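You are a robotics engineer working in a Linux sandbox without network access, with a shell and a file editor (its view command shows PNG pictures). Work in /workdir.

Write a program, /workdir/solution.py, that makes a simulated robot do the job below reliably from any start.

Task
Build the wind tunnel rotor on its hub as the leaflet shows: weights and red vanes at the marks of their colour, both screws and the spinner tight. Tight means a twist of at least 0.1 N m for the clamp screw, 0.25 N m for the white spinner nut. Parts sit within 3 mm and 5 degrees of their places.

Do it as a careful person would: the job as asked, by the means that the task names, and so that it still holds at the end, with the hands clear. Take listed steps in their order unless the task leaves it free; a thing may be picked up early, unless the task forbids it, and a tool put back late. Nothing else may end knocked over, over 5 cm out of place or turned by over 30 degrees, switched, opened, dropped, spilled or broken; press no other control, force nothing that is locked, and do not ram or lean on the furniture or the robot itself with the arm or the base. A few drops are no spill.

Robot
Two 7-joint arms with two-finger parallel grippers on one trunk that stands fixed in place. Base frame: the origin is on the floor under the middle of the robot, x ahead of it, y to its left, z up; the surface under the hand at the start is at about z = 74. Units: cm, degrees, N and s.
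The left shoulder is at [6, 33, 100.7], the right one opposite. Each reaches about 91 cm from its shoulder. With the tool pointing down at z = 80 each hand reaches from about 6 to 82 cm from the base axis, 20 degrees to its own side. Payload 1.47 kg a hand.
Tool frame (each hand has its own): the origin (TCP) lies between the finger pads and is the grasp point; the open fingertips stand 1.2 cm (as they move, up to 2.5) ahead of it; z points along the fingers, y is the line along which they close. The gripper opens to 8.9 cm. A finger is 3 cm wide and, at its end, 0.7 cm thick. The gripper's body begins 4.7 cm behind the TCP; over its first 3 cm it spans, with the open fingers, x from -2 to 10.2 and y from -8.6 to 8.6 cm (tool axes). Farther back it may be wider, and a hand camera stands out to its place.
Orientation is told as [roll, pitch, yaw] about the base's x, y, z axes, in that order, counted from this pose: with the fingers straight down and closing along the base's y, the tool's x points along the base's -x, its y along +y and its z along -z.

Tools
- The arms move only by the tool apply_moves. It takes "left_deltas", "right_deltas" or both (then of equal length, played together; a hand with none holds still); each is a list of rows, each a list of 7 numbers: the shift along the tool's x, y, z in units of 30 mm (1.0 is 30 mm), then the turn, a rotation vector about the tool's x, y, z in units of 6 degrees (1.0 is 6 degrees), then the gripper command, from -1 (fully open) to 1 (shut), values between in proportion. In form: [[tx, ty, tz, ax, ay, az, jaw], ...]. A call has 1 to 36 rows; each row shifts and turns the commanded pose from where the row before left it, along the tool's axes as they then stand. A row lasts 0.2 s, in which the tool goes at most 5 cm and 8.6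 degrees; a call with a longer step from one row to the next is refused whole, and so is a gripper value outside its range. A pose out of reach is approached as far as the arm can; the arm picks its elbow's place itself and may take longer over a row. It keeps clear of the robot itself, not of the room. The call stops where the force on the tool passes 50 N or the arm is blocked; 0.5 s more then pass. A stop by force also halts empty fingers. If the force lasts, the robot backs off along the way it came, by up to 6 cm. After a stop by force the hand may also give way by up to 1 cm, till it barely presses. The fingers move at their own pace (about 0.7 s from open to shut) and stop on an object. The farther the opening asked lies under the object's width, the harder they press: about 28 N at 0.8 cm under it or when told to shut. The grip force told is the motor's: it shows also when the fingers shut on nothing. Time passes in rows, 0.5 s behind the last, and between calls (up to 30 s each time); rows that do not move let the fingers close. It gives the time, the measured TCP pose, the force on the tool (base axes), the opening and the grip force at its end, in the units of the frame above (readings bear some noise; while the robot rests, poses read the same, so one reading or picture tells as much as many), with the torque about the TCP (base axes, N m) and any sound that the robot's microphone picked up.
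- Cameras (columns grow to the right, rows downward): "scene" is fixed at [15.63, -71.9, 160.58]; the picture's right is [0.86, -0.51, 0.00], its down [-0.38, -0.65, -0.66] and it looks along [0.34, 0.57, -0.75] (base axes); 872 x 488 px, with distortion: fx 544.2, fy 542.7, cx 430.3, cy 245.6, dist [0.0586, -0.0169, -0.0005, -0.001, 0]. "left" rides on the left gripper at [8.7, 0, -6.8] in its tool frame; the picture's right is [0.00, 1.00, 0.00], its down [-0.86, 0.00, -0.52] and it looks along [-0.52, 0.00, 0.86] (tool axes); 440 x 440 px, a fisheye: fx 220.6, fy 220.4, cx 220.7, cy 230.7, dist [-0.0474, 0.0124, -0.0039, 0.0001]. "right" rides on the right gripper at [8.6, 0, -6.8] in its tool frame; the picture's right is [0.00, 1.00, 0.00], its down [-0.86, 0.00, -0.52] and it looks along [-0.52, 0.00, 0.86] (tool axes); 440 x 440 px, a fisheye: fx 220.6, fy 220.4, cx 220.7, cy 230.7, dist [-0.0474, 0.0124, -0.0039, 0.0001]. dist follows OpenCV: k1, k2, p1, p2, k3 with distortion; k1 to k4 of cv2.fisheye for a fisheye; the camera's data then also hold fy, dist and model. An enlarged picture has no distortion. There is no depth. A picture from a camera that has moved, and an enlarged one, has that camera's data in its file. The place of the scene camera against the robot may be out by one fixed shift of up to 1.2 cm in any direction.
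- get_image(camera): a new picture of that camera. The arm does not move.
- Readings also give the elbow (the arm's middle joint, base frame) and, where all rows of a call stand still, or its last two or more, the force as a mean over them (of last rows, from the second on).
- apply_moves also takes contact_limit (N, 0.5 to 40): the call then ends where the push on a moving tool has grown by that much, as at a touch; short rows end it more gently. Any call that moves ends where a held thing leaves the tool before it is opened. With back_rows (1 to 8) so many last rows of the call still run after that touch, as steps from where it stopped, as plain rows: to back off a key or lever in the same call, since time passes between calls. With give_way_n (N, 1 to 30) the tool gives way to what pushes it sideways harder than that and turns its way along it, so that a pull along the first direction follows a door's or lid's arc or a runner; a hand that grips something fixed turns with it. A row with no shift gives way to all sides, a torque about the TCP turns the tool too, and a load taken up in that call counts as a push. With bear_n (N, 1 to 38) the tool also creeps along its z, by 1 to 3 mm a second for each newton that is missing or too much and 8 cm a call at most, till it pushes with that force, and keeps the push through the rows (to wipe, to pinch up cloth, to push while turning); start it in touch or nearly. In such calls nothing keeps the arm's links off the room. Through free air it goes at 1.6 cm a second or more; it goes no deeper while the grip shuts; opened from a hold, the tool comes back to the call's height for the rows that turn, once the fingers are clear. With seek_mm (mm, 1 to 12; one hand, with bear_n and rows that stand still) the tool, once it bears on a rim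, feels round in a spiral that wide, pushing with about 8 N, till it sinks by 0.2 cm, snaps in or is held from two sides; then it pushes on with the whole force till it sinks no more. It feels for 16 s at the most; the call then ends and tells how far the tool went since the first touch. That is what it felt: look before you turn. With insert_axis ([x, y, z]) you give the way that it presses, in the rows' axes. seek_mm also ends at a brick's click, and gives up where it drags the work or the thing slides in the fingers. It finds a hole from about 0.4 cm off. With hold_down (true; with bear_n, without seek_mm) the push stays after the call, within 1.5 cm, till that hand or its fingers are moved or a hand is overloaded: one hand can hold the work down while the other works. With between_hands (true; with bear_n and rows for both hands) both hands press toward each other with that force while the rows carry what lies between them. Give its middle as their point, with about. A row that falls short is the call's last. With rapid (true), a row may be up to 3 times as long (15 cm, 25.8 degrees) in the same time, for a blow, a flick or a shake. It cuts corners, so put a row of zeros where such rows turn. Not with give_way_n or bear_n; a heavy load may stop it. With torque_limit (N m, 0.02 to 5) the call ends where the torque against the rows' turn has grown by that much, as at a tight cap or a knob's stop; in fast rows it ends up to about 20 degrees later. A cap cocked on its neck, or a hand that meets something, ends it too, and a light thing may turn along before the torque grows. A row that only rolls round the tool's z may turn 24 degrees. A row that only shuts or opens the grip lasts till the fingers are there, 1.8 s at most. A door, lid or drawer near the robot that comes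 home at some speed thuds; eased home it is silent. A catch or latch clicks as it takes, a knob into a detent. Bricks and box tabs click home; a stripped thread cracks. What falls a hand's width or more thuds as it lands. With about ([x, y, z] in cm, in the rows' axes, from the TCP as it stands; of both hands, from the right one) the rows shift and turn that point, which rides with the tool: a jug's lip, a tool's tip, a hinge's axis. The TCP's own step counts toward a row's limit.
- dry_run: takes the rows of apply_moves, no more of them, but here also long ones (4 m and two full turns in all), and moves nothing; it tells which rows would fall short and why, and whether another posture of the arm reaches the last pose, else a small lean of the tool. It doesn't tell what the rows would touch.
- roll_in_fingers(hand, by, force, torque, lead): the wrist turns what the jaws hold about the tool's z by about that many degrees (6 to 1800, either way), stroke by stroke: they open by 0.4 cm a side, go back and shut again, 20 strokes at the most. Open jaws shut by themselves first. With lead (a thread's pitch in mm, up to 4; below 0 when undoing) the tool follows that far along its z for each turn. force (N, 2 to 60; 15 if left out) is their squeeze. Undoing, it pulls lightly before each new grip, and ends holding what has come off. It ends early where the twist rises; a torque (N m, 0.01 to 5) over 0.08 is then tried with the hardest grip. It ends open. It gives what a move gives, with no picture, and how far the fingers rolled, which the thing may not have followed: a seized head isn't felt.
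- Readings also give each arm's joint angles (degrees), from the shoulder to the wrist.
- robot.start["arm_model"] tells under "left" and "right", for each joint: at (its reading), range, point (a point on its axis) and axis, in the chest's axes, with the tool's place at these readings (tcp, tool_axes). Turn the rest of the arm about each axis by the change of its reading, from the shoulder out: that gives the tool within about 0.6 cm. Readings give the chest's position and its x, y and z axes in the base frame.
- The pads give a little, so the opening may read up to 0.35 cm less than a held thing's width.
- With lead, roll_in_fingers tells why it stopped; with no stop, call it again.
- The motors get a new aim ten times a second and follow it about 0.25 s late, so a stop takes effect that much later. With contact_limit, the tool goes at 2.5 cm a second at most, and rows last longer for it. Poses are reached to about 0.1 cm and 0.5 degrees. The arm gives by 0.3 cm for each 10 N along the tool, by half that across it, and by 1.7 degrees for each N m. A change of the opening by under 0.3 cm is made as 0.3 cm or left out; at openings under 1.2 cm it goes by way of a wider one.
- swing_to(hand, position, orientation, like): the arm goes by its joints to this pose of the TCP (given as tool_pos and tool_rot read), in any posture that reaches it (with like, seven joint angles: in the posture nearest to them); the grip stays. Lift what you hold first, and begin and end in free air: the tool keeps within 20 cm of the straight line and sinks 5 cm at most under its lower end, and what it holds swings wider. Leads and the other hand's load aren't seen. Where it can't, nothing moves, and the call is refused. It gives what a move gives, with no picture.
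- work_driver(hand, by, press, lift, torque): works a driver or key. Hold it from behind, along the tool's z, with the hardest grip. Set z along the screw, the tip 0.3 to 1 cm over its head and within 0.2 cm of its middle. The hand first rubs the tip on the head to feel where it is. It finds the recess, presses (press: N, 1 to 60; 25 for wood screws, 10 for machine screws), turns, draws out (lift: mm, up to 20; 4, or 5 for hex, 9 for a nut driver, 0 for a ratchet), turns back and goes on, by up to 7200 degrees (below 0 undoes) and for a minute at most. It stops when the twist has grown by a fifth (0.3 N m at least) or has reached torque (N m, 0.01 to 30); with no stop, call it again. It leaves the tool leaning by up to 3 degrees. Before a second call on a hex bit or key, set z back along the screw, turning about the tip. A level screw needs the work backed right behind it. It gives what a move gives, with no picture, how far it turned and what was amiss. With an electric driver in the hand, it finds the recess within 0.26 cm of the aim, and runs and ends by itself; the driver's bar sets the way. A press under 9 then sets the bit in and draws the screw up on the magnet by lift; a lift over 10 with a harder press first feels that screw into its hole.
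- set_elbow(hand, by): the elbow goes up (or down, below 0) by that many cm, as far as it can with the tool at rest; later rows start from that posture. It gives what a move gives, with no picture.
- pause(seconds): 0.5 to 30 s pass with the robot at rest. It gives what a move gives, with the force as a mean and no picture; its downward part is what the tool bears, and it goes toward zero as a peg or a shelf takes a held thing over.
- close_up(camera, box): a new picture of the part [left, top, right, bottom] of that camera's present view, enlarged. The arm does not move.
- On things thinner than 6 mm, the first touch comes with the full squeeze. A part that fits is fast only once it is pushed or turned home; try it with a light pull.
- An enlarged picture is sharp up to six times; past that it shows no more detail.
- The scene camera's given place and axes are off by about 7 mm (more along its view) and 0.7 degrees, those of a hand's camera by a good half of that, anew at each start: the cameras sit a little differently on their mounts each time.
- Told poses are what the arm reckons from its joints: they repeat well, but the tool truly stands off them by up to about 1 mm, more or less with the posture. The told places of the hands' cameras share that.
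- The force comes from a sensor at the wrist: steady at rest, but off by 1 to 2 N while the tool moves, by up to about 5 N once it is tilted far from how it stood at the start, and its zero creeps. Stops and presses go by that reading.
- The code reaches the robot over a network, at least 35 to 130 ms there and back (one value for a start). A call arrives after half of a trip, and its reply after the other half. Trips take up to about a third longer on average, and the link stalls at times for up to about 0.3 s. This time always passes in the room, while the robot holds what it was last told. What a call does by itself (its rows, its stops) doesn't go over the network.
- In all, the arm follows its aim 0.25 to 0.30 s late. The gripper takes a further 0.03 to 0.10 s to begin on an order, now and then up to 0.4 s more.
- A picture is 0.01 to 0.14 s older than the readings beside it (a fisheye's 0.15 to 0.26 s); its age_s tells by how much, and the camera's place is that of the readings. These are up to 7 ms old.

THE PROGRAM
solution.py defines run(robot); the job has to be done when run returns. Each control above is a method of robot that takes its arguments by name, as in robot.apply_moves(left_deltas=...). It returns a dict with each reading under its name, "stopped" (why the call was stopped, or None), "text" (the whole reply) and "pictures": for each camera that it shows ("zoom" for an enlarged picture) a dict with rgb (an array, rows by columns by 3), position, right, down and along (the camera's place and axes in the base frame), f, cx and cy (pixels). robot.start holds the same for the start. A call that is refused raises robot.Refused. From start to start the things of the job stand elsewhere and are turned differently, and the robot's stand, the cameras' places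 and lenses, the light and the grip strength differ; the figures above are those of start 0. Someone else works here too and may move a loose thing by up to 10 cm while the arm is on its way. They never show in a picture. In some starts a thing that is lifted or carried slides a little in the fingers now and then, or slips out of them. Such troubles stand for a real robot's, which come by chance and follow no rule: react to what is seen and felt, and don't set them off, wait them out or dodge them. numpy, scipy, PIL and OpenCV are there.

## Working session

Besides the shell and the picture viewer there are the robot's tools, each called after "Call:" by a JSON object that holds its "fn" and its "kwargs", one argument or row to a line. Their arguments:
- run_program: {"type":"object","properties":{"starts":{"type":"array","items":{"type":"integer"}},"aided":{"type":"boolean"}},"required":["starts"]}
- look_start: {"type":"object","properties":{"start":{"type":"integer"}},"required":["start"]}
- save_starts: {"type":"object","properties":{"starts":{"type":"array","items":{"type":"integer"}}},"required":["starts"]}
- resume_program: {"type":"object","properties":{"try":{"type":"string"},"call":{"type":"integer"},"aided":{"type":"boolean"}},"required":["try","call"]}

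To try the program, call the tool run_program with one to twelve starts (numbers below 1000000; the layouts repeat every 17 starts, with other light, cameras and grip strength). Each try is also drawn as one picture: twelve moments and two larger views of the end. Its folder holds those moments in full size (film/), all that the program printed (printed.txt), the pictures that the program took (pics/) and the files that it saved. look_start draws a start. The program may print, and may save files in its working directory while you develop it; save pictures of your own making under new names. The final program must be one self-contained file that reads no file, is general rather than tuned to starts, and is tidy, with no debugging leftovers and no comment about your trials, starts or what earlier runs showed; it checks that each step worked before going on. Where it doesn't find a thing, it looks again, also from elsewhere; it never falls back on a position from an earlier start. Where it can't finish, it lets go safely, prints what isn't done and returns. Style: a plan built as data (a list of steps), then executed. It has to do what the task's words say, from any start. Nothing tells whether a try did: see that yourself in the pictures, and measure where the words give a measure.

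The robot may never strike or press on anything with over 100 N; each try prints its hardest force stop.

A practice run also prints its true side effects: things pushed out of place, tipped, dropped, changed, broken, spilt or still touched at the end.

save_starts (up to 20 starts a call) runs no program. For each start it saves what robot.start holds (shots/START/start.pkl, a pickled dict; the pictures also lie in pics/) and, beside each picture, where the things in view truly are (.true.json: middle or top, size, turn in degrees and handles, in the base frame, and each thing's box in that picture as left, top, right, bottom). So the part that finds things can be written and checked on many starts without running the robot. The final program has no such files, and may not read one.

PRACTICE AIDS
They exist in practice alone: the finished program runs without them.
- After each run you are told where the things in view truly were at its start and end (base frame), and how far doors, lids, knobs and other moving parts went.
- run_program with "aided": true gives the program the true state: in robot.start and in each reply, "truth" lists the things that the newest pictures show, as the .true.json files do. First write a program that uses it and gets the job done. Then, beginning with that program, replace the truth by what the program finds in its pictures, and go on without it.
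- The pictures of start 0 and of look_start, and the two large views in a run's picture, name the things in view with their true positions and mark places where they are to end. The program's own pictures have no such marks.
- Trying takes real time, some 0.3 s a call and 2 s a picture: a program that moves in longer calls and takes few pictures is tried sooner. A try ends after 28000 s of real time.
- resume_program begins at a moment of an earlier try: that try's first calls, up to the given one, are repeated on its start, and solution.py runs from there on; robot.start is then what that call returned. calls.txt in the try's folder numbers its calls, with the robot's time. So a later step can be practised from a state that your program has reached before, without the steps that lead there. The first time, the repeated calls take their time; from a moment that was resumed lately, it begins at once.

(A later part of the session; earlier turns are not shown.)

Call:
{"fn": "run_program", "kwargs": {
  "starts": [92,93,94,95,96,97,98,99,100,101,102,103]
}}

```text
start 92: the program ran to its end; ended at 1977 s after 811 calls; force stops 0; side effects: none; picture: runs/041_start92/film.png
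truly, at the start (base frame, cm): brass balance weight middle [33.0, 17.3, 75.4], turned -167.0 degrees; brass balance weight middle [29.8, 20.3, 75.4], turned 83.0 degrees; blue balance weight middle [33.8, 25.7, 75.4], turned -77.0 degrees; blue balance weight middle [32.3, 5.7, 75.4], turned -16.0 degrees; steel dowel pin middle [33.7, 22.3, 76.2], turned -159.0 degrees; steel dowel pin middle [44.7, 27.8, 76.8], turned -72.0 degrees; black rotor vane middle [58.6, -33.8, 76.6], turned -85.0 degrees; black rotor vane middle [71.5, -11.9, 75.1], turned -11.0 degrees; red gauge vane middle [38.4, -23.7, 75.1], turned 160.0 degrees; black rotor vane middle [62.8, -33.5, 76.6], turned -85.0 degrees; black rotor vane middle [80.2, -37.2, 75.1], turned -87.0 degrees; black rotor vane middle [54.4, -34.2, 76.6], turned -85.0 degrees; red gauge vane middle [67.0, -33.1, 76.6], turned -85.0 degrees; black rotor vane middle [44.6, -39.6, 75.2], turned -79.0 degrees; rotor clamp disc middle [61.1, 12.9, 75.0], turned -170.0 degrees; yellow power ring middle [65.3, 27.4, 74.9], turned -9.0 degrees
truly, at the end (base frame, cm): brass balance weight middle [47.0, -9.2, 80.4], turned -75.0 degrees; brass balance weight middle [52.0, -8.4, 80.4], turned 54.0 degrees; blue balance weight middle [46.2, -4.2, 80.4], turned -29.0 degrees; blue balance weight middle [51.2, -3.5, 80.4], turned -1.0 degrees; steel dowel pin middle [52.7, -5.8, 81.3], turned 159.0 degrees; steel dowel pin middle [45.5, -6.9, 81.2], turned 2.0 degrees; black rotor vane middle [38.3, -3.5, 80.6], turned 165.0 degrees; red gauge vane middle [58.6, -0.6, 80.5], turned 31.0 degrees; black rotor vane middle [46.4, -17.1, 80.6], turned -104.0 degrees; black rotor vane middle [59.9, -9.0, 80.6], turned -14.0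 degrees; black rotor vane middle [43.4, 3.2, 80.5], turned 121.0 degrees; red gauge vane middle [39.6, -12.0, 80.6], turned -149.0 degrees; black rotor vane middle [54.8, -15.8, 80.6], turned -59.0 degrees; rotor clamp disc middle [49.1, -6.3, 83.0], turned -82.0 degrees; yellow power ring middle [49.1, -6.3, 85.0], turned -41.0 degrees; green radio ring middle [49.1, -6.4, 86.5], turned 94.0 degrees
fit screw 1: the screw slipped out of the right hand
left []
real 2230 cpu 149

start 93: the program ran to its end; ended at 2151 s after 880 calls; force stops 0; side effects: none; picture: runs/041_start93/film.png
truly, at the start (base frame, cm): brass balance weight middle [44.1, 11.2, 75.4], turned -48.0 degrees; brass balance weight middle [55.9, -2.2, 76.0], turned -76.0 degrees; blue balance weight middle [38.5, -4.0, 75.4], turned 50.0 degrees; blue balance weight middle [40.9, -24.4, 75.4], turned 118.0 degrees; steel dowel pin middle [58.0, 6.9, 76.8], turned -76.0 degrees; steel dowel pin middle [59.0, 2.9, 76.8], turned -76.0 degrees; black rotor vane middle [43.9, -55.1, 76.6], turned -107.0 degrees; black rotor vane middle [56.0, -58.7, 76.6], turned -107.0 degrees; red gauge vane middle [35.2, -37.9, 75.1], turned 122.0 degrees; black rotor vane middle [47.9, -56.3, 76.6], turned -107.0 degrees; black rotor vane middle [60.4, -62.0, 76.3], turned 78.0 degrees; black rotor vane middle [39.9, -53.9, 76.6], turned -107.0 degrees; red gauge vane middle [53.2, -41.8, 75.1], turned 140.0 degrees; black rotor vane middle [31.8, -51.5, 76.6], turned -107.0 degrees; rotor clamp disc middle [82.4, 19.4, 75.0], turned -152.0 degrees; yellow power ring middle [59.4, -15.7, 74.9], turned 85.0 degrees
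truly, at the end (base frame, cm): brass balance weight middle [54.4, -30.1, 80.4], turned -75.0 degrees; blue balance weight middle [50.6, -24.1, 80.4], turned 28.0 degrees; blue balance weight middle [55.6, -25.2, 80.4], turned -6.0 degrees; steel dowel pin middle [49.0, -26.3, 81.2], turned 144.0 degrees; steel dowel pin middle [56.0, -27.9, 81.2], turned -110.0 degrees; black rotor vane middle [58.9, -18.0, 80.5], turned 55.0 degrees; black rotor vane middle [54.3, -38.1, 80.5], turned -82.0 degrees; red gauge vane middle [41.6, -29.0, 80.6], turned -171.0 degrees; black rotor vane middle [46.1, -36.2, 80.5], turned -125.0 degrees; black rotor vane middle [61.6, -33.5, 80.5], turned -35.0 degrees; black rotor vane middle [50.7, -16.1, 80.5], turned 99.0 degrees; red gauge vane middle [63.5, -25.2, 80.6], turned 10.0 degrees; black rotor vane middle [43.5, -20.6, 80.5], turned 144.0 degrees; rotor clamp disc middle [52.5, -27.2, 83.0], turned -103.0 degrees; yellow power ring middle [52.5, -27.1, 85.0], turned 35.0 degrees; green radio ring middle [52.6, -27.1, 86.5], turned -114.0 degrees
fit green ring 1: the green ring is not where it was
left []
real 2447 cpu 168

start 94: the program ran to its end; ended at 1757 s after 714 calls; force stops 0; side effects: none; picture: runs/041_start94/film.png
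truly, at the start (base frame, cm): brass balance weight middle [38.3, 26.3, 75.4], turned -175.0 degrees; brass balance weight middle [43.3, 10.6, 76.0], turned -76.0 degrees; blue balance weight middle [42.3, 14.7, 76.0], turned -76.0 degrees; blue balance weight middle [30.7, 6.4, 75.4], turned 83.0 degrees; steel dowel pin middle [31.5, 17.3, 76.2], turned -55.0 degrees; steel dowel pin middle [46.4, 15.7, 76.8], turned -76.0 degrees; black rotor vane middle [38.5, -25.3, 75.1], turned -19.0 degrees; black rotor vane middle [62.6, -39.3, 76.6], turned -80.0 degrees; red gauge vane middle [41.9, -43.0, 76.6], turned -80.0 degrees; black rotor vane middle [54.3, -40.7, 76.6], turned -80.0 degrees; black rotor vane middle [61.3, -22.5, 74.9], turned 128.0 degrees; black rotor vane middle [46.1, -42.2, 76.6], turned -80.0 degrees; red gauge vane middle [58.5, -40.0, 76.6], turned -80.0 degrees; black rotor vane middle [37.8, -43.7, 76.6], turned -80.0 degrees; rotor clamp disc middle [61.6, 7.4, 75.0], turned -81.0 degrees; yellow power ring middle [53.4, 28.4, 74.9], turned -108.0 degrees
truly, at the end (base frame, cm): brass balance weight middle [52.2, -13.6, 80.4], turned 53.0 degrees; brass balance weight middle [47.1, -14.1, 80.4], turned -75.0 degrees; blue balance weight middle [51.7, -8.6, 80.4], turned -75.0 degrees; blue balance weight middle [46.5, -9.1, 80.4], turned 56.0 degrees; steel dowel pin middle [45.8, -11.7, 81.2], turned 157.0 degrees; steel dowel pin middle [53.0, -11.0, 81.2], turned -106.0 degrees; black rotor vane middle [44.0, -1.7, 80.6], turned 119.0 degrees; black rotor vane middle [54.7, -21.0, 80.5], turned -61.0 degrees; red gauge vane middle [39.7, -16.7, 80.6], turned -151.0 degrees; black rotor vane middle [46.3, -22.0, 80.5], turned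 -106.0 degrees; black rotor vane middle [52.5, -0.7, 80.5], turned 74.0 degrees; black rotor vane middle [38.7, -8.2, 80.5], turned 164.0 degrees; red gauge vane middle [59.1, -6.0, 80.6], turned 29.0 degrees; black rotor vane middle [60.1, -14.5, 80.5], turned -16.0 degrees; rotor clamp disc middle [49.4, -11.4, 83.0], turned -84.0 degrees; yellow power ring middle [49.4, -11.4, 85.0], turned -29.0 degrees
fit black vane 1: the clamp disc is not where it was
left []
real 1965 cpu 107

start 95: the program ran to its end; ended at 1975 s after 825 calls; force stops 0; side effects: none; picture: runs/041_start95/film.png
truly, at the start (base frame, cm): brass balance weight middle [39.7, 32.4, 75.4], turned -137.0 degrees; brass balance weight middle [37.9, 12.2, 76.0], turned -97.0 degrees; blue balance weight middle [33.6, 21.7, 74.7], turned -108.0 degrees; blue balance weight middle [33.7, 12.1, 75.4], turned -80.0 degrees; steel dowel pin middle [42.1, 39.0, 76.2], turned -151.0 degrees; steel dowel pin middle [42.6, 15.9, 76.8], turned -97.0 degrees; black rotor vane middle [45.6, -38.6, 76.6], turned -95.0 degrees; black rotor vane middle [64.7, -48.0, 75.1], turned -128.0 degrees; red gauge vane middle [37.2, -37.9, 76.6], turned -95.0 degrees; black rotor vane middle [49.8, -39.0, 76.6], turned -95.0 degrees; black rotor vane middle [58.7, -30.1, 75.1], turned 167.0 degrees; black rotor vane middle [41.4, -38.2, 76.6], turned -95.0 degrees; red gauge vane middle [54.0, -39.4, 76.6], turned -95.0 degrees; black rotor vane middle [33.1, -37.5, 76.6], turned -95.0 degrees; rotor clamp disc middle [61.4, 12.5, 75.0], turned 35.0 degrees; yellow power ring middle [46.5, 27.7, 74.9], turned 1.0 degrees
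truly, at the end (base frame, cm): brass balance weight middle [52.4, -14.9, 80.4], turned 75.0 degrees; brass balance weight middle [47.4, -14.4, 80.4], turned -69.0 degrees; blue balance weight middle [47.8, -9.4, 80.4], turned -173.0 degrees; blue balance weight middle [52.9, -9.8, 80.4], turned 116.0 degrees; steel dowel pin middle [46.5, -11.8, 81.2], turned -102.0 degrees; steel dowel pin middle [53.7, -12.4, 81.2], turned -133.0 degrees; black rotor vane middle [46.8, -1.5, 80.5], turned 107.0 degrees; black rotor vane middle [60.0, -17.2, 80.5], turned -28.0 degrees; red gauge vane middle [39.5, -15.4, 80.5], turned -163.0 degrees; black rotor vane middle [45.0, -22.0, 80.5], turned -118.0 degrees; black rotor vane middle [55.2, -2.2, 80.5], turned 62.0 degrees; black rotor vane middle [40.2, -7.0, 80.5], turned 152.0 degrees; red gauge vane middle [60.7, -8.8, 80.5], turned 17.0 degrees; black rotor vane middle [53.4, -22.7, 80.5], turned -73.0 degrees; rotor clamp disc middle [50.1, -12.1, 83.0], turned -95.0 degrees; yellow power ring middle [50.1, -12.1, 85.0], turned -145.0 degrees
fit brass weight 1: the brass weight slipped out of the left hand
left []
real 2185 cpu 107

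start 96: the program ran to its end; ended at 1732 s after 699 calls; force stops 0; side effects: none; picture: runs/041_start96/film.png
truly, at the start (base frame, cm): brass balance weight middle [30.1, 22.7, 75.4], turned 53.0 degrees; brass balance weight middle [35.1, 22.8, 76.0], turned -96.0 degrees; blue balance weight middle [35.5, 26.9, 76.0], turned -96.0 degrees; blue balance weight middle [35.4, 12.1, 75.4], turned -84.0 degrees; steel dowel pin middle [48.6, 43.1, 76.2], turned -174.0 degrees; steel dowel pin middle [39.7, 26.5, 76.8], turned -96.0 degrees; black rotor vane middle [39.8, -33.0, 76.6], turned -98.0 degrees; black rotor vane middle [52.3, -34.7, 76.6], turned -98.0 degrees; red gauge vane middle [31.5, -31.9, 76.6], turned -98.0 degrees; black rotor vane middle [44.0, -33.6, 76.6], turned -98.0 degrees; black rotor vane middle [67.7, -18.9, 75.1], turned 51.0 degrees; black rotor vane middle [35.7, -32.5, 76.6], turned -98.0 degrees; red gauge vane middle [49.2, -21.7, 75.1], turned -155.0 degrees; black rotor vane middle [27.3, -31.3, 76.6], turned -98.0 degrees; rotor clamp disc middle [71.8, 31.5, 75.0], turned -176.0 degrees; yellow power ring middle [51.8, 13.8, 74.9], turned -39.0 degrees
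truly, at the end (base frame, cm): brass balance weight middle [49.2, -8.7, 80.4], turned -107.0 degrees; brass balance weight middle [44.2, -8.2, 80.4], turned -13.0 degrees; blue balance weight middle [44.6, -3.2, 80.4], turned 122.0 degrees; blue balance weight middle [49.7, -3.7, 80.4], turned -84.0 degrees; steel dowel pin middle [43.3, -5.6, 81.2], turned 117.0 degrees; steel dowel pin middle [50.5, -6.3, 81.2], turned -148.0 degrees; black rotor vane middle [43.7, 4.7, 80.5], turned 107.0 degrees; black rotor vane middle [50.1, -16.6, 80.5], turned -74.0 degrees; red gauge vane middle [36.3, -9.2, 80.5], turned -163.0 degrees; black rotor vane middle [41.7, -15.7, 80.5], turned -118.0 degrees; black rotor vane middle [52.1, 3.9, 80.5], turned 62.0 degrees; black rotor vane middle [37.2, -0.7, 80.5], turned 151.0 degrees; red gauge vane middle [57.5, -2.7, 80.6], turned 16.0 degrees; black rotor vane middle [56.7, -11.2, 80.5], turned -28.0 degrees; rotor clamp disc middle [46.9, -6.0, 83.0], turned -95.0 degrees; yellow power ring middle [46.9, -6.0, 85.0], turned -69.0 degrees
left []
real 1834 cpu 114

start 97: the program ran to its end; ended at 2281 s after 977 calls; force stops 0; side effects: none; picture: runs/041_start97/film.png
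truly, at the start (base frame, cm): brass balance weight middle [59.5, 21.7, 75.4], turned 122.0 degrees; brass balance weight middle [46.4, -8.3, 75.4], turned 15.0 degrees; blue balance weight middle [40.7, 11.9, 75.4], turned -152.0 degrees; blue balance weight middle [40.4, -0.8, 75.4], turned -53.0 degrees; steel dowel pin middle [58.8, 1.1, 76.2], turned -43.0 degrees; steel dowel pin middle [52.0, 9.3, 76.8], turned 172.0 degrees; black rotor vane middle [42.6, -55.8, 76.6], turned -93.0 degrees; black rotor vane middle [55.2, -56.5, 76.6], turned -93.0 degrees; red gauge vane middle [34.2, -55.4, 76.6], turned -93.0 degrees; black rotor vane middle [35.1, -37.0, 75.1], turned 142.0 degrees; black rotor vane middle [65.3, -63.0, 75.1], turned -108.0 degrees; black rotor vane middle [38.4, -55.6, 76.6], turned -93.0 degrees; red gauge vane middle [51.0, -56.3, 76.6], turned -93.0 degrees; black rotor vane middle [30.0, -55.1, 76.6], turned -93.0 degrees; rotor clamp disc middle [69.4, -12.3, 75.0], turned 1.0 degrees; yellow power ring middle [39.6, -16.5, 74.9], turned -175.0 degrees
truly, at the end (base frame, cm): brass balance weight middle [54.0, -30.9, 80.4], turned 72.0 degrees; brass balance weight middle [49.0, -29.8, 80.4], turned 114.0 degrees; blue balance weight middle [50.1, -24.8, 80.4], turned 179.0 degrees; blue balance weight middle [55.0, -25.9, 80.4], turned 150.0 degrees; steel dowel pin middle [55.5, -28.5, 81.2], turned -179.0 degrees; steel dowel pin middle [48.5, -27.1, 81.2], turned 129.0 degrees; black rotor vane middle [50.0, -16.9, 80.5], turned 101.0 degrees; black rotor vane middle [45.8, -37.0, 80.5], turned -124.0 degrees; red gauge vane middle [41.1, -29.8, 80.5], turned -170.0 degrees; black rotor vane middle [58.3, -18.7, 80.5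], turned 56.0 degrees; black rotor vane middle [54.1, -38.7, 80.5], turned -80.0 degrees; black rotor vane middle [42.9, -21.5, 80.5], turned 146.0 degrees; red gauge vane middle [62.9, -25.8, 80.5], turned 11.0 degrees; black rotor vane middle [61.2, -34.2, 80.5], turned -34.0 degrees; rotor clamp disc middle [52.0, -27.8, 83.0], turned 79.0 degrees; yellow power ring middle [52.0, -27.9, 85.0], turned -95.0 degrees
fit brass weight 2: the brass weight slipped out of the right hand
fit black vane 3: the yellow ring slipped out of the left hand
fit screw 2: the right arm met something on its way
left []
real 2598 cpu 122

start 98: the program ran to its end; ended at 1931 s after 769 calls; force stops 0; side effects: none; picture: runs/041_start98/film.png
truly, at the start (base frame, cm): brass balance weight middle [40.1, 37.3, 75.4], turned -8.0 degrees; brass balance weight middle [39.0, 15.9, 76.0], turned -79.0 degrees; blue balance weight middle [33.0, 22.2, 75.4], turned 111.0 degrees; blue balance weight middle [34.6, 4.8, 75.4], turned -165.0 degrees; steel dowel pin middle [31.8, 28.0, 76.2], turned 165.0 degrees; steel dowel pin middle [42.3, 20.8, 76.8], turned -79.0 degrees; black rotor vane middle [59.2, -35.8, 76.6], turned -80.0 degrees; black rotor vane middle [71.6, -33.5, 76.6], turned -80.0 degrees; red gauge vane middle [50.9, -37.3, 76.6], turned -80.0 degrees; black rotor vane middle [63.3, -35.0, 76.6], turned -80.0 degrees; black rotor vane middle [89.7, -30.2, 75.1], turned 16.0 degrees; black rotor vane middle [55.0, -36.5, 76.6], turned -80.0 degrees; red gauge vane middle [75.0, -18.0, 75.1], turned -72.0 degrees; black rotor vane middle [49.6, -24.1, 75.1], turned -32.0 degrees; rotor clamp disc middle [63.2, 14.1, 75.0], turned 77.0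 degrees; yellow power ring middle [51.7, 31.8, 74.9], turned -10.0 degrees
truly, at the end (base frame, cm): brass balance weight middle [59.4, -11.1, 80.4], turned -155.0 degrees; brass balance weight middle [54.4, -12.0, 80.4], turned 33.0 degrees; blue balance weight middle [53.5, -7.0, 80.4], turned 89.0 degrees; blue balance weight middle [58.5, -6.0, 80.4], turned -28.0 degrees; steel dowel pin middle [52.9, -9.7, 81.2], turned 20.0 degrees; steel dowel pin middle [60.0, -8.4, 81.2], turned 138.0 degrees; black rotor vane middle [50.4, 0.3, 80.6], turned 123.0 degrees; black rotor vane middle [62.5, -18.4, 80.5], turned -57.0 degrees; red gauge vane middle [47.1, -15.0, 80.6], turned -148.0 degrees; black rotor vane middle [54.1, -19.9, 80.5], turned -102.0 degrees; black rotor vane middle [67.3, -11.4, 80.5], turned -12.0 degrees; black rotor vane middle [45.6, -6.7, 80.5], turned 167.0 degrees; red gauge vane middle [65.8, -3.0, 80.5], turned 33.0 degrees; black rotor vane middle [58.8, 1.8, 80.5], turned 77.0 degrees; rotor clamp disc middle [56.4, -9.0, 83.0], turned -80.0 degrees; yellow power ring middle [56.4, -9.0, 85.0], turned -38.0 degrees
left []
real 2070 cpu 142

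start 99: the program ran to its end; ended at 1908 s after 783 calls; force stops 0; side effects: none; picture: runs/041_start99/film.png
truly, at the start (base frame, cm): brass balance weight middle [41.5, 24.3, 75.4], turned 15.0 degrees; brass balance weight middle [39.0, 1.0, 75.4], turned 40.0 degrees; blue balance weight middle [40.1, 19.8, 75.4], turned 17.0 degrees; blue balance weight middle [40.2, -3.6, 75.4], turned -86.0 degrees; steel dowel pin middle [48.3, 21.2, 76.2], turned 144.0 degrees; steel dowel pin middle [46.6, 14.0, 76.8], turned -105.0 degrees; black rotor vane middle [37.2, -45.7, 76.6], turned -107.0 degrees; black rotor vane middle [64.5, -29.7, 75.1], turned 93.0 degrees; red gauge vane middle [29.1, -43.2, 76.6], turned -107.0 degrees; black rotor vane middle [41.2, -46.9, 76.6], turned -107.0 degrees; black rotor vane middle [71.1, -50.7, 75.1], turned -58.0 degrees; black rotor vane middle [33.1, -44.4, 76.6], turned -107.0 degrees; red gauge vane middle [45.2, -48.1, 76.6], turned -107.0 degrees; black rotor vane middle [40.5, -28.3, 75.1], turned -27.0 degrees; rotor clamp disc middle [66.7, 19.6, 75.0], turned -69.0 degrees; yellow power ring middle [60.8, 1.1, 74.9], turned -80.0 degrees
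truly, at the end (base frame, cm): brass balance weight middle [50.4, -22.3, 80.4], turned -138.0 degrees; brass balance weight middle [45.5, -21.0, 80.4], turned 32.0 degrees; blue balance weight middle [46.8, -16.0, 80.4], turned -6.0 degrees; blue balance weight middle [51.7, -17.4, 80.4], turned 22.0 degrees; steel dowel pin middle [45.1, -18.3, 81.2], turned 91.0 degrees; steel dowel pin middle [52.1, -20.1, 81.2], turned 97.0 degrees; black rotor vane middle [41.9, -28.0, 80.5], turned -127.0 degrees; black rotor vane middle [47.1, -8.2, 80.6], turned 98.0 degrees; red gauge vane middle [37.6, -20.7, 80.5], turned -172.0 degrees; black rotor vane middle [50.1, -30.2, 80.5], turned -82.0 degrees; black rotor vane middle [57.5, -25.9, 80.5], turned -37.0 degrees; black rotor vane middle [39.8, -12.5, 80.6], turned 143.0 degrees; red gauge vane middle [59.6, -17.7, 80.5], turned 8.0 degrees; black rotor vane middle [55.3, -10.4, 80.6], turned 53.0 degrees; rotor clamp disc middle [48.6, -19.2, 83.0], turned -104.0 degrees; yellow power ring middle [48.5, -19.2, 85.0], turned -96.0 degrees
left []
real 2015 cpu 119

start 100: the program ran to its end; ended at 1824 s after 788 calls; force stops 0; side effects: none; picture: runs/041_start100/film.png
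truly, at the start (base frame, cm): brass balance weight middle [39.4, 29.5, 75.4], turned 163.0 degrees; brass balance weight middle [45.0, 3.8, 75.4], turned 99.0 degrees; blue balance weight middle [40.6, 18.7, 76.0], turned -74.0 degrees; blue balance weight middle [42.9, 10.6, 76.0], turned -74.0 degrees; steel dowel pin middle [40.7, 33.2, 76.2], turned -12.0 degrees; steel dowel pin middle [44.6, 19.9, 76.8], turned -74.0 degrees; black rotor vane middle [49.1, -24.0, 75.1], turned 99.0 degrees; black rotor vane middle [70.0, -36.2, 76.6], turned -81.0 degrees; red gauge vane middle [49.3, -39.7, 76.6], turned -81.0 degrees; black rotor vane middle [71.2, -14.5, 75.1], turned 21.0 degrees; black rotor vane middle [76.8, -25.2, 75.1], turned 98.0 degrees; black rotor vane middle [53.5, -39.0, 76.6], turned -81.0 degrees; red gauge vane middle [65.9, -36.9, 76.6], turned -81.0 degrees; black rotor vane middle [45.2, -40.4, 76.6], turned -81.0 degrees; rotor clamp disc middle [59.6, 16.9, 75.0], turned 89.0 degrees; yellow power ring middle [49.5, 32.2, 74.9], turned -68.0 degrees
truly, at the end (base frame, cm): brass balance weight middle [59.8, -10.3, 80.4], turned -153.0 degrees; brass balance weight middle [54.8, -10.8, 80.4], turned 112.0 degrees; blue balance weight middle [54.2, -5.8, 80.4], turned 152.0 degrees; blue balance weight middle [59.2, -5.2, 80.4], turned 44.0 degrees; steel dowel pin middle [53.5, -8.4, 81.2], turned 62.0 degrees; steel dowel pin middle [60.6, -7.6, 81.2], turned 150.0 degrees; black rotor vane middle [51.6, 1.7, 80.6], turned 119.0 degrees; black rotor vane middle [62.5, -17.7, 80.5], turned -61.0 degrees; red gauge vane middle [47.3, -13.4, 80.5], turned -151.0 degrees; black rotor vane middle [60.0, 2.7, 80.6], turned 74.0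 degrees; black rotor vane middle [46.3, -5.0, 80.6], turned 164.0 degrees; black rotor vane middle [54.0, -18.7, 80.5], turned -106.0 degrees; red gauge vane middle [66.8, -2.6, 80.6], turned 29.0 degrees; black rotor vane middle [67.8, -11.0, 80.5], turned -16.0 degrees; rotor clamp disc middle [57.1, -8.0, 83.0], turned 97.0 degrees; yellow power ring middle [57.0, -8.0, 85.0], turned -105.0 degrees
start the spinner on its thread: the spinner slipped out of the right hand
start the spinner on its thread: the spinner slipped out of the right hand
left []
real 1963 cpu 105

start 101: the program ran to its end; ended at 3093 s after 1602 calls; force stops 0; side effects: none; picture: runs/041_start101/film.png
truly, at the start (base frame, cm): brass balance weight middle [29.9, 32.9, 75.4], turned 117.0 degrees; brass balance weight middle [30.9, 22.5, 75.4], turned 152.0 degrees; blue balance weight middle [29.9, 27.3, 75.4], turned -134.0 degrees; blue balance weight middle [37.4, 8.4, 75.4], turned -46.0 degrees; steel dowel pin middle [40.5, 31.6, 76.8], turned -90.0 degrees; steel dowel pin middle [40.5, 27.4, 76.8], turned -90.0 degrees; black rotor vane middle [50.0, -30.1, 76.6], turned -84.0 degrees; black rotor vane middle [69.7, -31.2, 75.2], turned 2.0 degrees; red gauge vane middle [41.7, -31.1, 76.6], turned -84.0 degrees; black rotor vane middle [54.2, -29.7, 76.6], turned -84.0 degrees; black rotor vane middle [67.9, -12.3, 75.1], turned 16.0 degrees; black rotor vane middle [39.8, -12.9, 75.1], turned 164.0 degrees; red gauge vane middle [58.4, -29.2, 76.6], turned -84.0 degrees; black rotor vane middle [42.2, -19.1, 75.1], turned -16.0 degrees; rotor clamp disc middle [57.8, 19.7, 75.0], turned 139.0 degrees; yellow power ring middle [41.9, 48.1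, 74.9], turned -148.0 degrees
truly, at the end (base frame, cm): brass balance weight middle [53.4, -4.3, 80.4], turned 80.0 degrees; brass balance weight middle [48.2, -4.6, 80.4], turned -18.0 degrees; blue balance weight middle [48.0, 0.5, 80.4], turned -165.0 degrees; blue balance weight middle [53.0, 0.7, 80.4], turned 65.0 degrees; steel dowel pin middle [47.0, -2.1, 81.2], turned -21.0 degrees; steel dowel pin middle [54.2, -1.7, 81.2], turned 115.0 degrees; black rotor vane middle [40.1, 1.7, 80.6], turned 161.0 degrees; black rotor vane middle [55.5, -11.9, 80.6], turned -64.0 degrees; red gauge vane middle [40.7, -6.8, 80.6], turned -154.0 degrees; black rotor vane middle [47.0, -12.4, 80.6], turned -109.0 degrees; black rotor vane middle [54.3, 8.6, 80.6], turned 71.0 degrees; black rotor vane middle [61.1, -5.6, 80.6], turned -19.0 degrees; red gauge vane middle [60.7, 2.9, 80.6], turned 26.0 degrees; black rotor vane middle [45.8, 8.1, 80.6], turned 116.0 degrees; rotor clamp disc middle [50.6, -1.9, 83.0], turned 93.0 degrees; yellow power ring middle [41.9, 48.1, 74.9], turned -148.0 degrees
fit screw 1: the screw slipped out of the left hand
fit screw 2: no screw is to be seen
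fit screw 2: no screw is to be seen
fit screw 2: no screw is to be seen
stop
real 3458 cpu 400

start 102: the program ran to its end; ended at 1917 s after 796 calls; force stops 0; side effects: none; picture: runs/041_start102/film.png
truly, at the start (base frame, cm): brass balance weight middle [32.3, 41.5, 75.4], turned -33.0 degrees; brass balance weight middle [36.3, 12.9, 76.0], turned -51.0 degrees; blue balance weight middle [37.5, 31.7, 75.4], turned 97.0 degrees; blue balance weight middle [38.9, 9.6, 76.0], turned -51.0 degrees; steel dowel pin middle [49.7, 24.7, 76.2], turned -67.0 degrees; steel dowel pin middle [36.9, 18.8, 76.8], turned -51.0 degrees; black rotor vane middle [58.2, -33.3, 76.6], turned -76.0 degrees; black rotor vane middle [70.4, -30.3, 76.6], turned -76.0 degrees; red gauge vane middle [43.5, -16.6, 75.1], turned 77.0 degrees; black rotor vane middle [62.2, -32.3, 76.6], turned -76.0 degrees; black rotor vane middle [74.5, -29.3, 76.6], turned -76.0 degrees; black rotor vane middle [54.1, -34.3, 76.6], turned -76.0 degrees; red gauge vane middle [67.1, -3.5, 75.1], turned 136.0 degrees; black rotor vane middle [45.5, -27.4, 75.1], turned 14.0 degrees; rotor clamp disc middle [61.4, 15.4, 75.0], turned 8.0 degrees; yellow power ring middle [47.4, 31.1, 74.9], turned 30.0 degrees
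truly, at the end (base frame, cm): brass balance weight middle [57.6, -8.1, 80.4], turned -160.0 degrees; brass balance weight middle [52.6, -9.3, 80.4], turned -39.0 degrees; blue balance weight middle [51.4, -4.4, 80.4], turned 72.0 degrees; blue balance weight middle [56.3, -3.1, 80.4], turned -39.0 degrees; steel dowel pin middle [57.9, -5.4, 81.2], turned -91.0 degrees; steel dowel pin middle [50.9, -7.1, 81.2], turned 57.0 degrees; black rotor vane middle [47.9, 2.7, 80.5], turned 126.0 degrees; black rotor vane middle [52.8, -17.2, 80.5], turned -99.0 degrees; red gauge vane middle [45.6, -12.9, 80.6], turned -143.0 degrees; black rotor vane middle [56.1, 4.7, 80.6], turned 82.0 degrees; black rotor vane middle [61.1, -15.1, 80.6], turned -53.0 degrees; black rotor vane middle [43.4, -4.6, 80.6], turned 172.0 degrees; red gauge vane middle [63.4, 0.3, 80.5], turned 36.0 degrees; black rotor vane middle [65.4, -7.9, 80.5], turned -9.0 degrees; rotor clamp disc middle [54.4, -6.3, 83.0], turned 104.0 degrees; yellow power ring middle [54.4, -6.3, 85.0], turned -113.0 degrees
fit dowel pin 2: the dowel pin slipped out of the right hand
left []
real 2071 cpu 128

start 103: the program ran to its end; ended at 2121 s after 880 calls; force stops 0; side effects: none; picture: runs/041_start103/film.png
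truly, at the start (base frame, cm): brass balance weight middle [33.4, 19.1, 76.0], turned -76.0 degrees; brass balance weight middle [30.1, 8.5, 75.4], turned 18.0 degrees; blue balance weight middle [34.4, 15.0, 76.0], turned -76.0 degrees; blue balance weight middle [38.8, -0.3, 75.4], turned -139.0 degrees; steel dowel pin middle [37.4, 20.1, 76.8], turned -76.0 degrees; steel dowel pin middle [38.5, 16.0, 76.8], turned -76.0 degrees; black rotor vane middle [53.8, -33.7, 75.1], turned -172.0 degrees; black rotor vane middle [70.9, -40.3, 76.6], turned -77.0 degrees; red gauge vane middle [50.4, -45.1, 76.6], turned -77.0 degrees; black rotor vane middle [62.7, -42.2, 76.6], turned -77.0 degrees; black rotor vane middle [77.4, -12.5, 75.1], turned 79.0 degrees; black rotor vane middle [54.5, -44.1, 76.6], turned -77.0 degrees; red gauge vane middle [68.4, -24.8, 75.1], turned 54.0 degrees; black rotor vane middle [48.8, -26.7, 75.2], turned 27.0 degrees; rotor clamp disc middle [56.1, 18.3, 75.0], turned 110.0 degrees; yellow power ring middle [42.9, 36.3, 74.9], turned 131.0 degrees
truly, at the end (base frame, cm): brass balance weight middle [59.5, -17.5, 80.4], turned 94.0 degrees; brass balance weight middle [54.5, -18.6, 80.4], turned -129.0 degrees; blue balance weight middle [53.3, -13.7, 80.4], turned 95.0 degrees; blue balance weight middle [58.2, -12.6, 80.4], turned 4.0 degrees; steel dowel pin middle [52.9, -16.4, 81.2], turned -101.0 degrees; steel dowel pin middle [59.9, -14.8, 81.2], turned -101.0 degrees; black rotor vane middle [49.9, -6.5, 80.5], turned 126.0 degrees; black rotor vane middle [62.8, -24.6, 80.5], turned -54.0 degrees; red gauge vane middle [47.3, -22.0, 80.5], turned -145.0 degrees; black rotor vane middle [54.6, -26.5, 80.5], turned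 -99.0 degrees; black rotor vane middle [58.2, -4.6, 80.6], turned 81.0 degrees; black rotor vane middle [45.4, -13.8, 80.5], turned 171.0 degrees; red gauge vane middle [65.4, -9.1, 80.5], turned 36.0 degrees; black rotor vane middle [67.3, -17.4, 80.5], turned -10.0 degrees; rotor clamp disc middle [56.4, -15.6, 83.0], turned 104.0 degrees; yellow power ring middle [56.3, -15.5, 85.0], turned -167.0 degrees
fit black vane 1: the green ring is not where it was
fit yellow ring 1: the yellow ring slipped out of the left hand
left []
real 2308 cpu 144
```

```bash
cd /workdir && ls && ls tries 2>/dev/null | tail -20; cat lg.sh; cat pk.py; wc -l src/*
```

```text
__pycache__
an.py
ba0.pkl
ba0.py
base0.py
build.sh
data
dev.py
e1.py
ed.py
exp
final.py
final_033.py
fitshape.py
fv.py
lg.sh
meas.py
meas2.py
mk.sh
mm.sh
mock.py
mont.py
mos2.py
mosaic.py
o1.txt
o2.txt
pics
pk.py
runs
sh.py
shots
solution.py
src
src_020
src_021
src_024
src_025
src_026
src_032
src_033
src_036
src_038
src_old
start0
t1.py
t10.py
t11.py
t12.py
t13.py
t14.py
t15.py
t16.py
t17.py
t2.py
t20.py
t21.py
t22.py
t23.py
t24.py
t25.py
t26.py
t27.py
t28.py
t29.py
t3.py
t30.py
t31.py
t32.py
t33.py
t34.py
t35.py
t36.py
t37.py
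t38.py
t39.py
t4.py
t40.py
t41.py
t42.py
t43.py
t44.py
t45.py
t46.py
t47.py
t48.py
t49.py
t5.py
t50.py
t51.py
t52.py
t53.py
t54.py
t55.py
t56.py
t57.py
t58.py
t59.py
t6.py
t60.py
t61.py
t62.py
t63.py
t64.py
t65.py
t66.py
t67.py
t68.py
t69.py
t7.py
t7.sh
t70.py
t71.py
t72.py
t73.py
t74.py
t75.py
t76.py
t8.py
t9.py
top.py
v
zp.py
#!/bin/bash
# lg.sh RUN from to [all]
python3 - "$@" <<'PY'
import sys,re
run,a,b=sys.argv[1],int(sys.argv[2]),int(sys.argv[3]); al=len(sys.argv)>4
for l in open(f'/workdir/runs/{run}/log.txt'):
    m=re.match(r'\[(\d+) \d+s r\d+ (p\d+)\]|   #(\d+)',l)
    n=int(m.group(1) or m.group(3)) if m else n
    if not a<=n<=b: continue
    if l[0]=='[':
        s=(f'{n} {m.group(2)}'+l[m.end():] if m else l).replace('np.float64','')
        if not al and re.search(r' (reach -?0\.[01]|width)',s): continue
        print(re.sub(' +',' ',s.strip())[:200])
    elif al: l=re.sub(r'stopped in row (\d+) \(\w+ hand\): the force on the tool changed.*?as the tool got.*?(\||$)',r'touch@\1 ',l); print(re.sub(' +',' ',re.sub(r'(left|right) joints allow.*?\]|q\[.*?\]|T\[.*?\]|apply |[{}\',]','',l.rstrip()) if sys.argv[4]=='a' else l.rstrip())[:260])
PY
# pk.py run:idx,idx run:idx ... [cols] [scale]
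exec(open('/workdir/dev.py').read())
def shot(run,idx):
    S=pickle.load(open(f'/workdir/runs/{run}/shots.pkl','rb')); pickle.dump([S[i] for i in idx],open('/tmp/_s.pkl','wb')); return load('/tmp/_s.pkl')
def ids(s): return [i for p in s.split(',') for i in range(int(p.split('-')[0]),int(p.split('-')[-1])+1)]
if __name__=='__main__':
    ims=[];L=[]; o=[float(a) for a in sys.argv[1:] if ':' not in a]
    for a in sys.argv[1:]:
        if ':' in a:
            r,s=a.split(':')
            for i,v in zip(ids(s),shot(r,ids(s))): ims.append(draw(v,[(KINDS[k],p) for k,p in v.extra['fits']],1)); L.append(f'{r[9:]}:{i} '+v.tag[-22:])
    sheet(ims,int(o[0]) if o else 4,'v/a.png',o[1] if len(o)>1 else .7,L)
   238 src/10_core.py
   269 src/20_fit.py
    95 src/25_models.py
   133 src/27_world.py
    68 src/28_kinds.py
   257 src/30_arm.py
   314 src/40_find.py
   137 src/45_grips.py
   313 src/50_cell.py
   186 src/55_routes.py
   259 src/60_handling.py
   272 src/70_job.py
  2541 total
```

```bash
cd /workdir && cat src/70_job.py
```

```text
# ----------------------------------------------------------------- the job

SCREW_SET, BIT_HOME = 1.22, 1.83        # above the hub: a loose screw's foot, the bit's tip in a tight one
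SPINNER_SET, SPINNER_HOME = 7.5, 6.6    # the spinner's foot on the end of its thread, and when it is tight
SCREW_TWIST, SPINNER_TWIST = 0.3, 0.4   # N m
# How the fingertips are put on top of a part to feel its height and to press it home.
TOUCHES = {kind: from_above(top, opening, 0, (0,) if kind.round else SQUARE, (0, -20, 20)) for kind, top, opening in (
    (BLUE_WEIGHT, 2.8, 0), (BRASS_WEIGHT, 2.8, 0), (DOWEL, 4.4, 0), (RED_VANE, 1.38, 0), (BLACK_VANE, 1.38, 0),
    (CLAMP, 2.1, 2.4), (YELLOW, 1.8, 3.0), (GREEN, 1.3, 3.0), (NUT, 5.6, 0))}


def is_home(height):
    """Whether a part is in its seat, by how far above its due height its top is felt."""
    return -0.5 < height < 0.2


def is_in(thing, seat):
    """Whether a part is so far in its seat that it needs pressing at the most."""
    off, play = (thing.where - seat)[:3, 3], {DOWEL: 1.3, CLAMP_SCREW: 0.7}.get(thing.kind, 0.25)
    return norm(off[:2]) < 0.25 and abs(off[2]) < play and tilt_of(thing.where) < 5


class Job(Handler):
    """The steps of the build."""

    def part_at(self, kind, seat):
        return next((t for t in self.things if t.fitted and t.kind is kind and gap(t.where, seat)[0] < 1.5), None)

    def as_reckoned(self, arm, where):
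        """A pose at the hub, as this arm has to be told it."""
        return arm.hub @ inv(self.hub) @ where

    def next_part(self, kind, seat):
        """The loose thing of this kind that is nearest to the seat. Looks for one if none is known."""
        for searching in (False, True):
            if searching:
                self.take_stock()
            for thing in sorted(self.loose(kind), key=lambda t: (t.shut_in, norm(t.middle - seat[:3, 3]))):
                thing = thing if thing.sure else self.make_sure(thing, seat)
                if thing:
                    return thing
        thing = self.pick_out(kind, self.survey)
        if not thing:
            raise Lost(f"no {kind.name} is to be seen")
        self.things.append(thing)
        return thing

    def clear_the_way(self, vane, seat):
        """Moves aside the parts that this vane's blade would shut in."""
        blade = Thing(vane.kind, seat)
        for thing in self.neighbours(blade, 15):
            if thing is not vane and not self.is_handy(thing, blade) \
                    and (thing in self.neighbours(blade, 8) or self.is_handy(thing)):
                self.put_aside(thing)

    def bring(self, kind, seat):
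        """Gets a thing of this kind into a hand that can fit it. Returns the stance to fit it in."""
        for _ in range(4):
            thing = self.next_part(kind, seat)
            if kind in VANES:
                self.clear_the_way(thing, seat)
            route = self.route(thing, seat)
            if route:
                return self.carry(thing, route)
            if kind is DRIVER or not (self.put_aside(thing, seat)
                                      or any(map(self.put_aside, self.neighbours(thing, 8)))):
                thing.shut_in, thing.sure = True, False
        raise Trouble(f"there is no way to bring the {kind.name} to its place")

    def height_of(self, arm, thing, seat, press):
        """Feels how far a part stands above its seat, after pressing it down if that is asked."""
        stance = next(filter(None, (self.stance(a, thing, seat, grip) for grip in sorted(
            TOUCHES[thing.kind], key=lambda g: g.cost) for a in (arm, self.other(arm)))), None)
        if not stance:
            raise Trouble(f"the top of the {thing.kind.name} is out of reach")
        arm, goal = stance.arm, self.as_reckoned(stance.arm, stance.where) @ stance.grip.tool
        arm.opening = stance.grip.width
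        self.travel(arm, moved(goal, 2.5 * EZ), 0.15)
        height = arm.sink(goal[2, 3])
        trace("height", thing.kind.name, height)
        for _ in range(2 if press else 0):
            if height > (0.04 if thing.kind is DOWEL else 0.12):
                arm.push(goal[2, 3] - 0.12, 42)
                height = arm.sink(goal[2, 3])
                trace("pressed", height)
        self.let_go(arm)
        return height

    def fit_part(self, kind, seat):
        thing, arm = self.next_part(kind, seat), self.arms[1]
        if not is_in(thing, seat):
            _, arm, _, where = self.bring(kind, seat)
            thing = arm.load
            self.insert(arm, self.as_reckoned(arm, where))
            self.let_go(arm)
        thing.where = seat.copy()
        if kind is not CLAMP_SCREW:
            height = self.height_of(arm, thing, seat, True)
            if not is_home(height):
                thing.where, thing.sure = moved(seat, height * EZ), height > 0
                raise Trouble(f"the top of the {kind.name} is {height:.1f} cm off its height")
        thing.fitted = True

    def aim_driver(self, arm, screw, head):
        """Sets the bit over a screw's head. A touch on the disc beside it tells how far the bit stands out."""
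        across = (head @ arm.grip.tool)[:3, 1] * (1, 1, 0)
        outward = math.copysign(1, across @ (head - arm.hub)[:3, 3]) * unit(across)
        beside = moved(head, 1.6 * outward + (POST_HEIGHT + DISC_THICKNESS + arm.hub[2, 3] - head[2, 3]) * EZ)
        self.hover(arm, moved(beside, 3.5 * EZ))
        arm.move(moved(beside, 2 * EZ) @ arm.grip.tool)
        longer = arm.feel(moved(beside, -1.5 * EZ) @ arm.grip.tool, 3, 0.3) - 1.5
        trace("bit", longer)
        if longer < -1.3:
            raise Trouble("the bit does not reach the disc")
        arm.grip = replace(arm.grip, tool=shift(z=longer) @ arm.grip.tool)
        arm.move(moved(head, 1.6 * outward + 0.7 * EZ) @ arm.grip.tool, 1.0)
        view = arm.close_up([head[:3, 3], arm.load.where[:3, 3]], 2.0)
        tip, _ = fit([view], [([BIT_TIP], "any")], view.tool @ inv(arm.grip.tool), (0.2, 0.2, 0, 0, 0, 0), 0.25, 0.4)
        where, share = fit([view], [(SCREW[1:], "any")], moved(head, -(SHANK + HEAD) * EZ), (0.1, 0.1, 0, 0, 0, 0), 0.2)
        trace("aim", (tip - view.tool @ inv(arm.grip.tool))[:2, 3], (where - head)[:2, 3], share)
        note([view], DRIVER, tip)
        note([view], CLAMP_SCREW, where)
        if share < (0.2 if screw.sure else 0.6):
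            screw.fitted = screw.sure = False
            raise Lost("the screw is not to be made out in its hole")
        arm.grip = replace(arm.grip, tool=inv(tip) @ view.tool)
        arm.move(pose(put(where, (0, 0, SHANK + HEAD + 0.7)), head[:3, :3]) @ arm.grip.tool, 1.0, 0.06)

    def tighten_screw(self, kind, seat):
        screw, head = self.part_at(kind, seat), seat @ shift(z=SHANK + HEAD)
        stance = next((self.stance(arm, arm.load, head, arm.grip) for arm in self.arms if arm.load), None)
        if not stance:
            self.free_hands()
            stance = self.bring(DRIVER, head)
        arm = stance.arm
        self.aim_driver(arm, screw, self.as_reckoned(arm, stance.where))
        for _ in range(3):
            report = arm.call("work_driver", by=3600, press=10, lift=4, torque=SCREW_TWIST)
            height = arm.load.where[2, 3] - arm.hub[2, 3] - BIT_HOME
            trace("driven", height)
            screw.tight = "twist" in report and abs(height) < 0.3
            if screw.tight or arm.reading["stopped"]:
                break
        self.lift(arm)
        if not screw.tight:
            screw.fitted, screw.sure = height > -0.4, False
            raise Trouble(f"the screw is not tight; the bit ended {height:.1f} cm above its depth")

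    def start_spinner(self, kind, seat):
        """Gives the spinner its first half turn under a light push, and tries it with a light pull."""
        _, arm, grip, where = self.bring(kind, seat)
        where = min((where @ like for like in ROUND), key=lambda start: sum(
            arm.posture(start @ grip.tool @ turn(z=angle)) is None for angle in range(0, 181, 30)))
        self.insert(arm, self.as_reckoned(arm, where))
        arm.follow([arm.aim] * 3 + line(arm.aim, arm.aim @ turn(z=170)), bear_n=4)
        arm.aim = arm.pose
        if not arm.is_held():
            raise Trouble("the spinner has not caught its thread")
        spinner = arm.load
        self.let_go(arm)
        spinner.where, spinner.fitted = seat.copy(), True

    def roll(self, arm, spinner):
        """Turns the spinner down its thread. Tells whether it has come tight."""
        report = arm.call("roll_in_fingers", by=1800, lead=1.5, torque=SPINNER_TWIST)
        arm.opening = arm.width
        if arm.width < 5:
            spinner.fitted = spinner.sure = False
            raise Lost("the spinner is not on its thread")
        return "torque asked for" in report

    def tighten_spinner(self, kind, seat):
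        spinner = self.part_at(kind, seat)
        stances = self.stances(spinner, spinner.where, GRIPS[kind][0])
        if not stances:
            raise Trouble("the spinner is out of reach")
        _, arm, grip, where = stances[0]
        goal = self.as_reckoned(arm, moved(where, -0.2 * EZ)) @ grip.tool
        arm.opening = grip.width + grip.play
        self.travel(arm, goal @ shift(z=-HOVER), 0.1)
        tight = arm.feel(goal, step=0.5) < 0.35 and any(self.roll(arm, spinner) for _ in range(6))
        self.let_go(arm)
        height = self.height_of(arm, spinner, moved(seat, (SPINNER_HOME - SPINNER_SET) * EZ), False)
        spinner.tight = tight and is_home(height)
        if not spinner.tight:
            raise Trouble(f"the spinner is not tight; its top is {height:.1f} cm off its height")

    def is_fitted(self, kind, seat):
        return bool(self.part_at(kind, seat))

    def is_tight(self, kind, seat):
        return self.is_fitted(kind, seat) and self.part_at(kind, seat).tight

    def put_back(self, kind, seat):
        self.free_hands()

    def is_back(self, kind, seat):
        return not any(arm.load for arm in self.arms)


Step = namedtuple("Step", "name action check kind seat")


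def make_plan(hub, blue_holes):
    """The steps in the leaflet's order, with their seats in the base frame."""
    def fitting(kind, seats):
        return [Step(f"fit {kind.name} {i + 1}", Job.fit_part, Job.is_fitted, kind, hub @ seat)
                for i, seat in enumerate(seats)]
    holes = [pose(ring - 1.6 * EZ) for ring in HUB_RINGS]
    screws = [pose(post + SCREW_SET * EZ) for post in POSTS]
    return [
        *fitting(BLUE_WEIGHT, [holes[k] for k in range(4) if k in blue_holes]),
        *fitting(BRASS_WEIGHT, [holes[k] for k in range(4) if k not in blue_holes]),
        *fitting(DOWEL, [pose(hole - 1.6 * EZ) for hole in PIN_HOLES]),
        *fitting(RED_VANE, SOCKETS[::4]),
        *fitting(BLACK_VANE, SOCKETS[1:4] + SOCKETS[5:]),
        *fitting(CLAMP, [turn(z=67.5) @ shift(z=POST_HEIGHT)]),
        *fitting(CLAMP_SCREW, screws),
        *(Step(f"tighten screw {i + 1}", Job.tighten_screw, Job.is_tight, CLAMP_SCREW, hub @ seat)
          for i, seat in enumerate(screws)),
        Step("put the driver back", Job.put_back, Job.is_back, DRIVER, None),
        *fitting(YELLOW, [shift(z=3.5)]),
        *fitting(GREEN, [shift(z=5.3)]),
        Step("start the spinner on its thread", Job.start_spinner, Job.is_fitted, NUT, hub @ shift(z=SPINNER_SET)),
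        Step("tighten the spinner", Job.tighten_spinner, Job.is_tight, NUT, hub @ shift(z=SPINNER_SET)),
    ]


def attempt(robot, name, action, *arguments):
    """Runs an action and tells whether it went through."""
    try:
        action(*arguments)
    except (Trouble, robot.Refused) as trouble:
        print(f"{name}: {trouble}")
        trace("TROUBLE", name, trouble)
        return False
    return True


def execute(robot, job, plan):
    """Works at the first step that is not done till all are done, or till one has failed too often."""
    tries = Counter()
    while True:
        step = next((s for s in plan if not s.check(job, s.kind, s.seat)), None)
        if not step or tries[step.name] >= 10:
            return
        job.setbacks = tries[step.name]
        tries[step.name] += 1
        if tries[step.name] % 4 == 0:
            attempt(robot, "look over the bench again", job.take_stock)
        trace("STEP", step.name)
        if attempt(robot, step.name, step.action, job, step.kind, step.seat):
            job.failures.clear()
        elif not any(attempt(robot, "free the hands", job.free_hands) for _ in range(4)):
            return


def run(robot):
    job = Job(robot)
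    job.unfold()
    if not any(attempt(robot, "look over the bench", job.take_stock) for _ in range(3)):
        print("Not done: the whole build, as the hub was not found.")
        return
    plan = make_plan(job.hub, job.blue_holes)
    execute(robot, job, plan)
    for arm in job.arms:
        attempt(robot, "let go", job.give_up_load, arm)
        attempt(robot, "clear the hands", job.park, arm)
    left = [step.name for step in plan if not step.check(job, step.kind, step.seat)]
    print("Not done: " + ", ".join(left) if left else "The rotor is built.")
```

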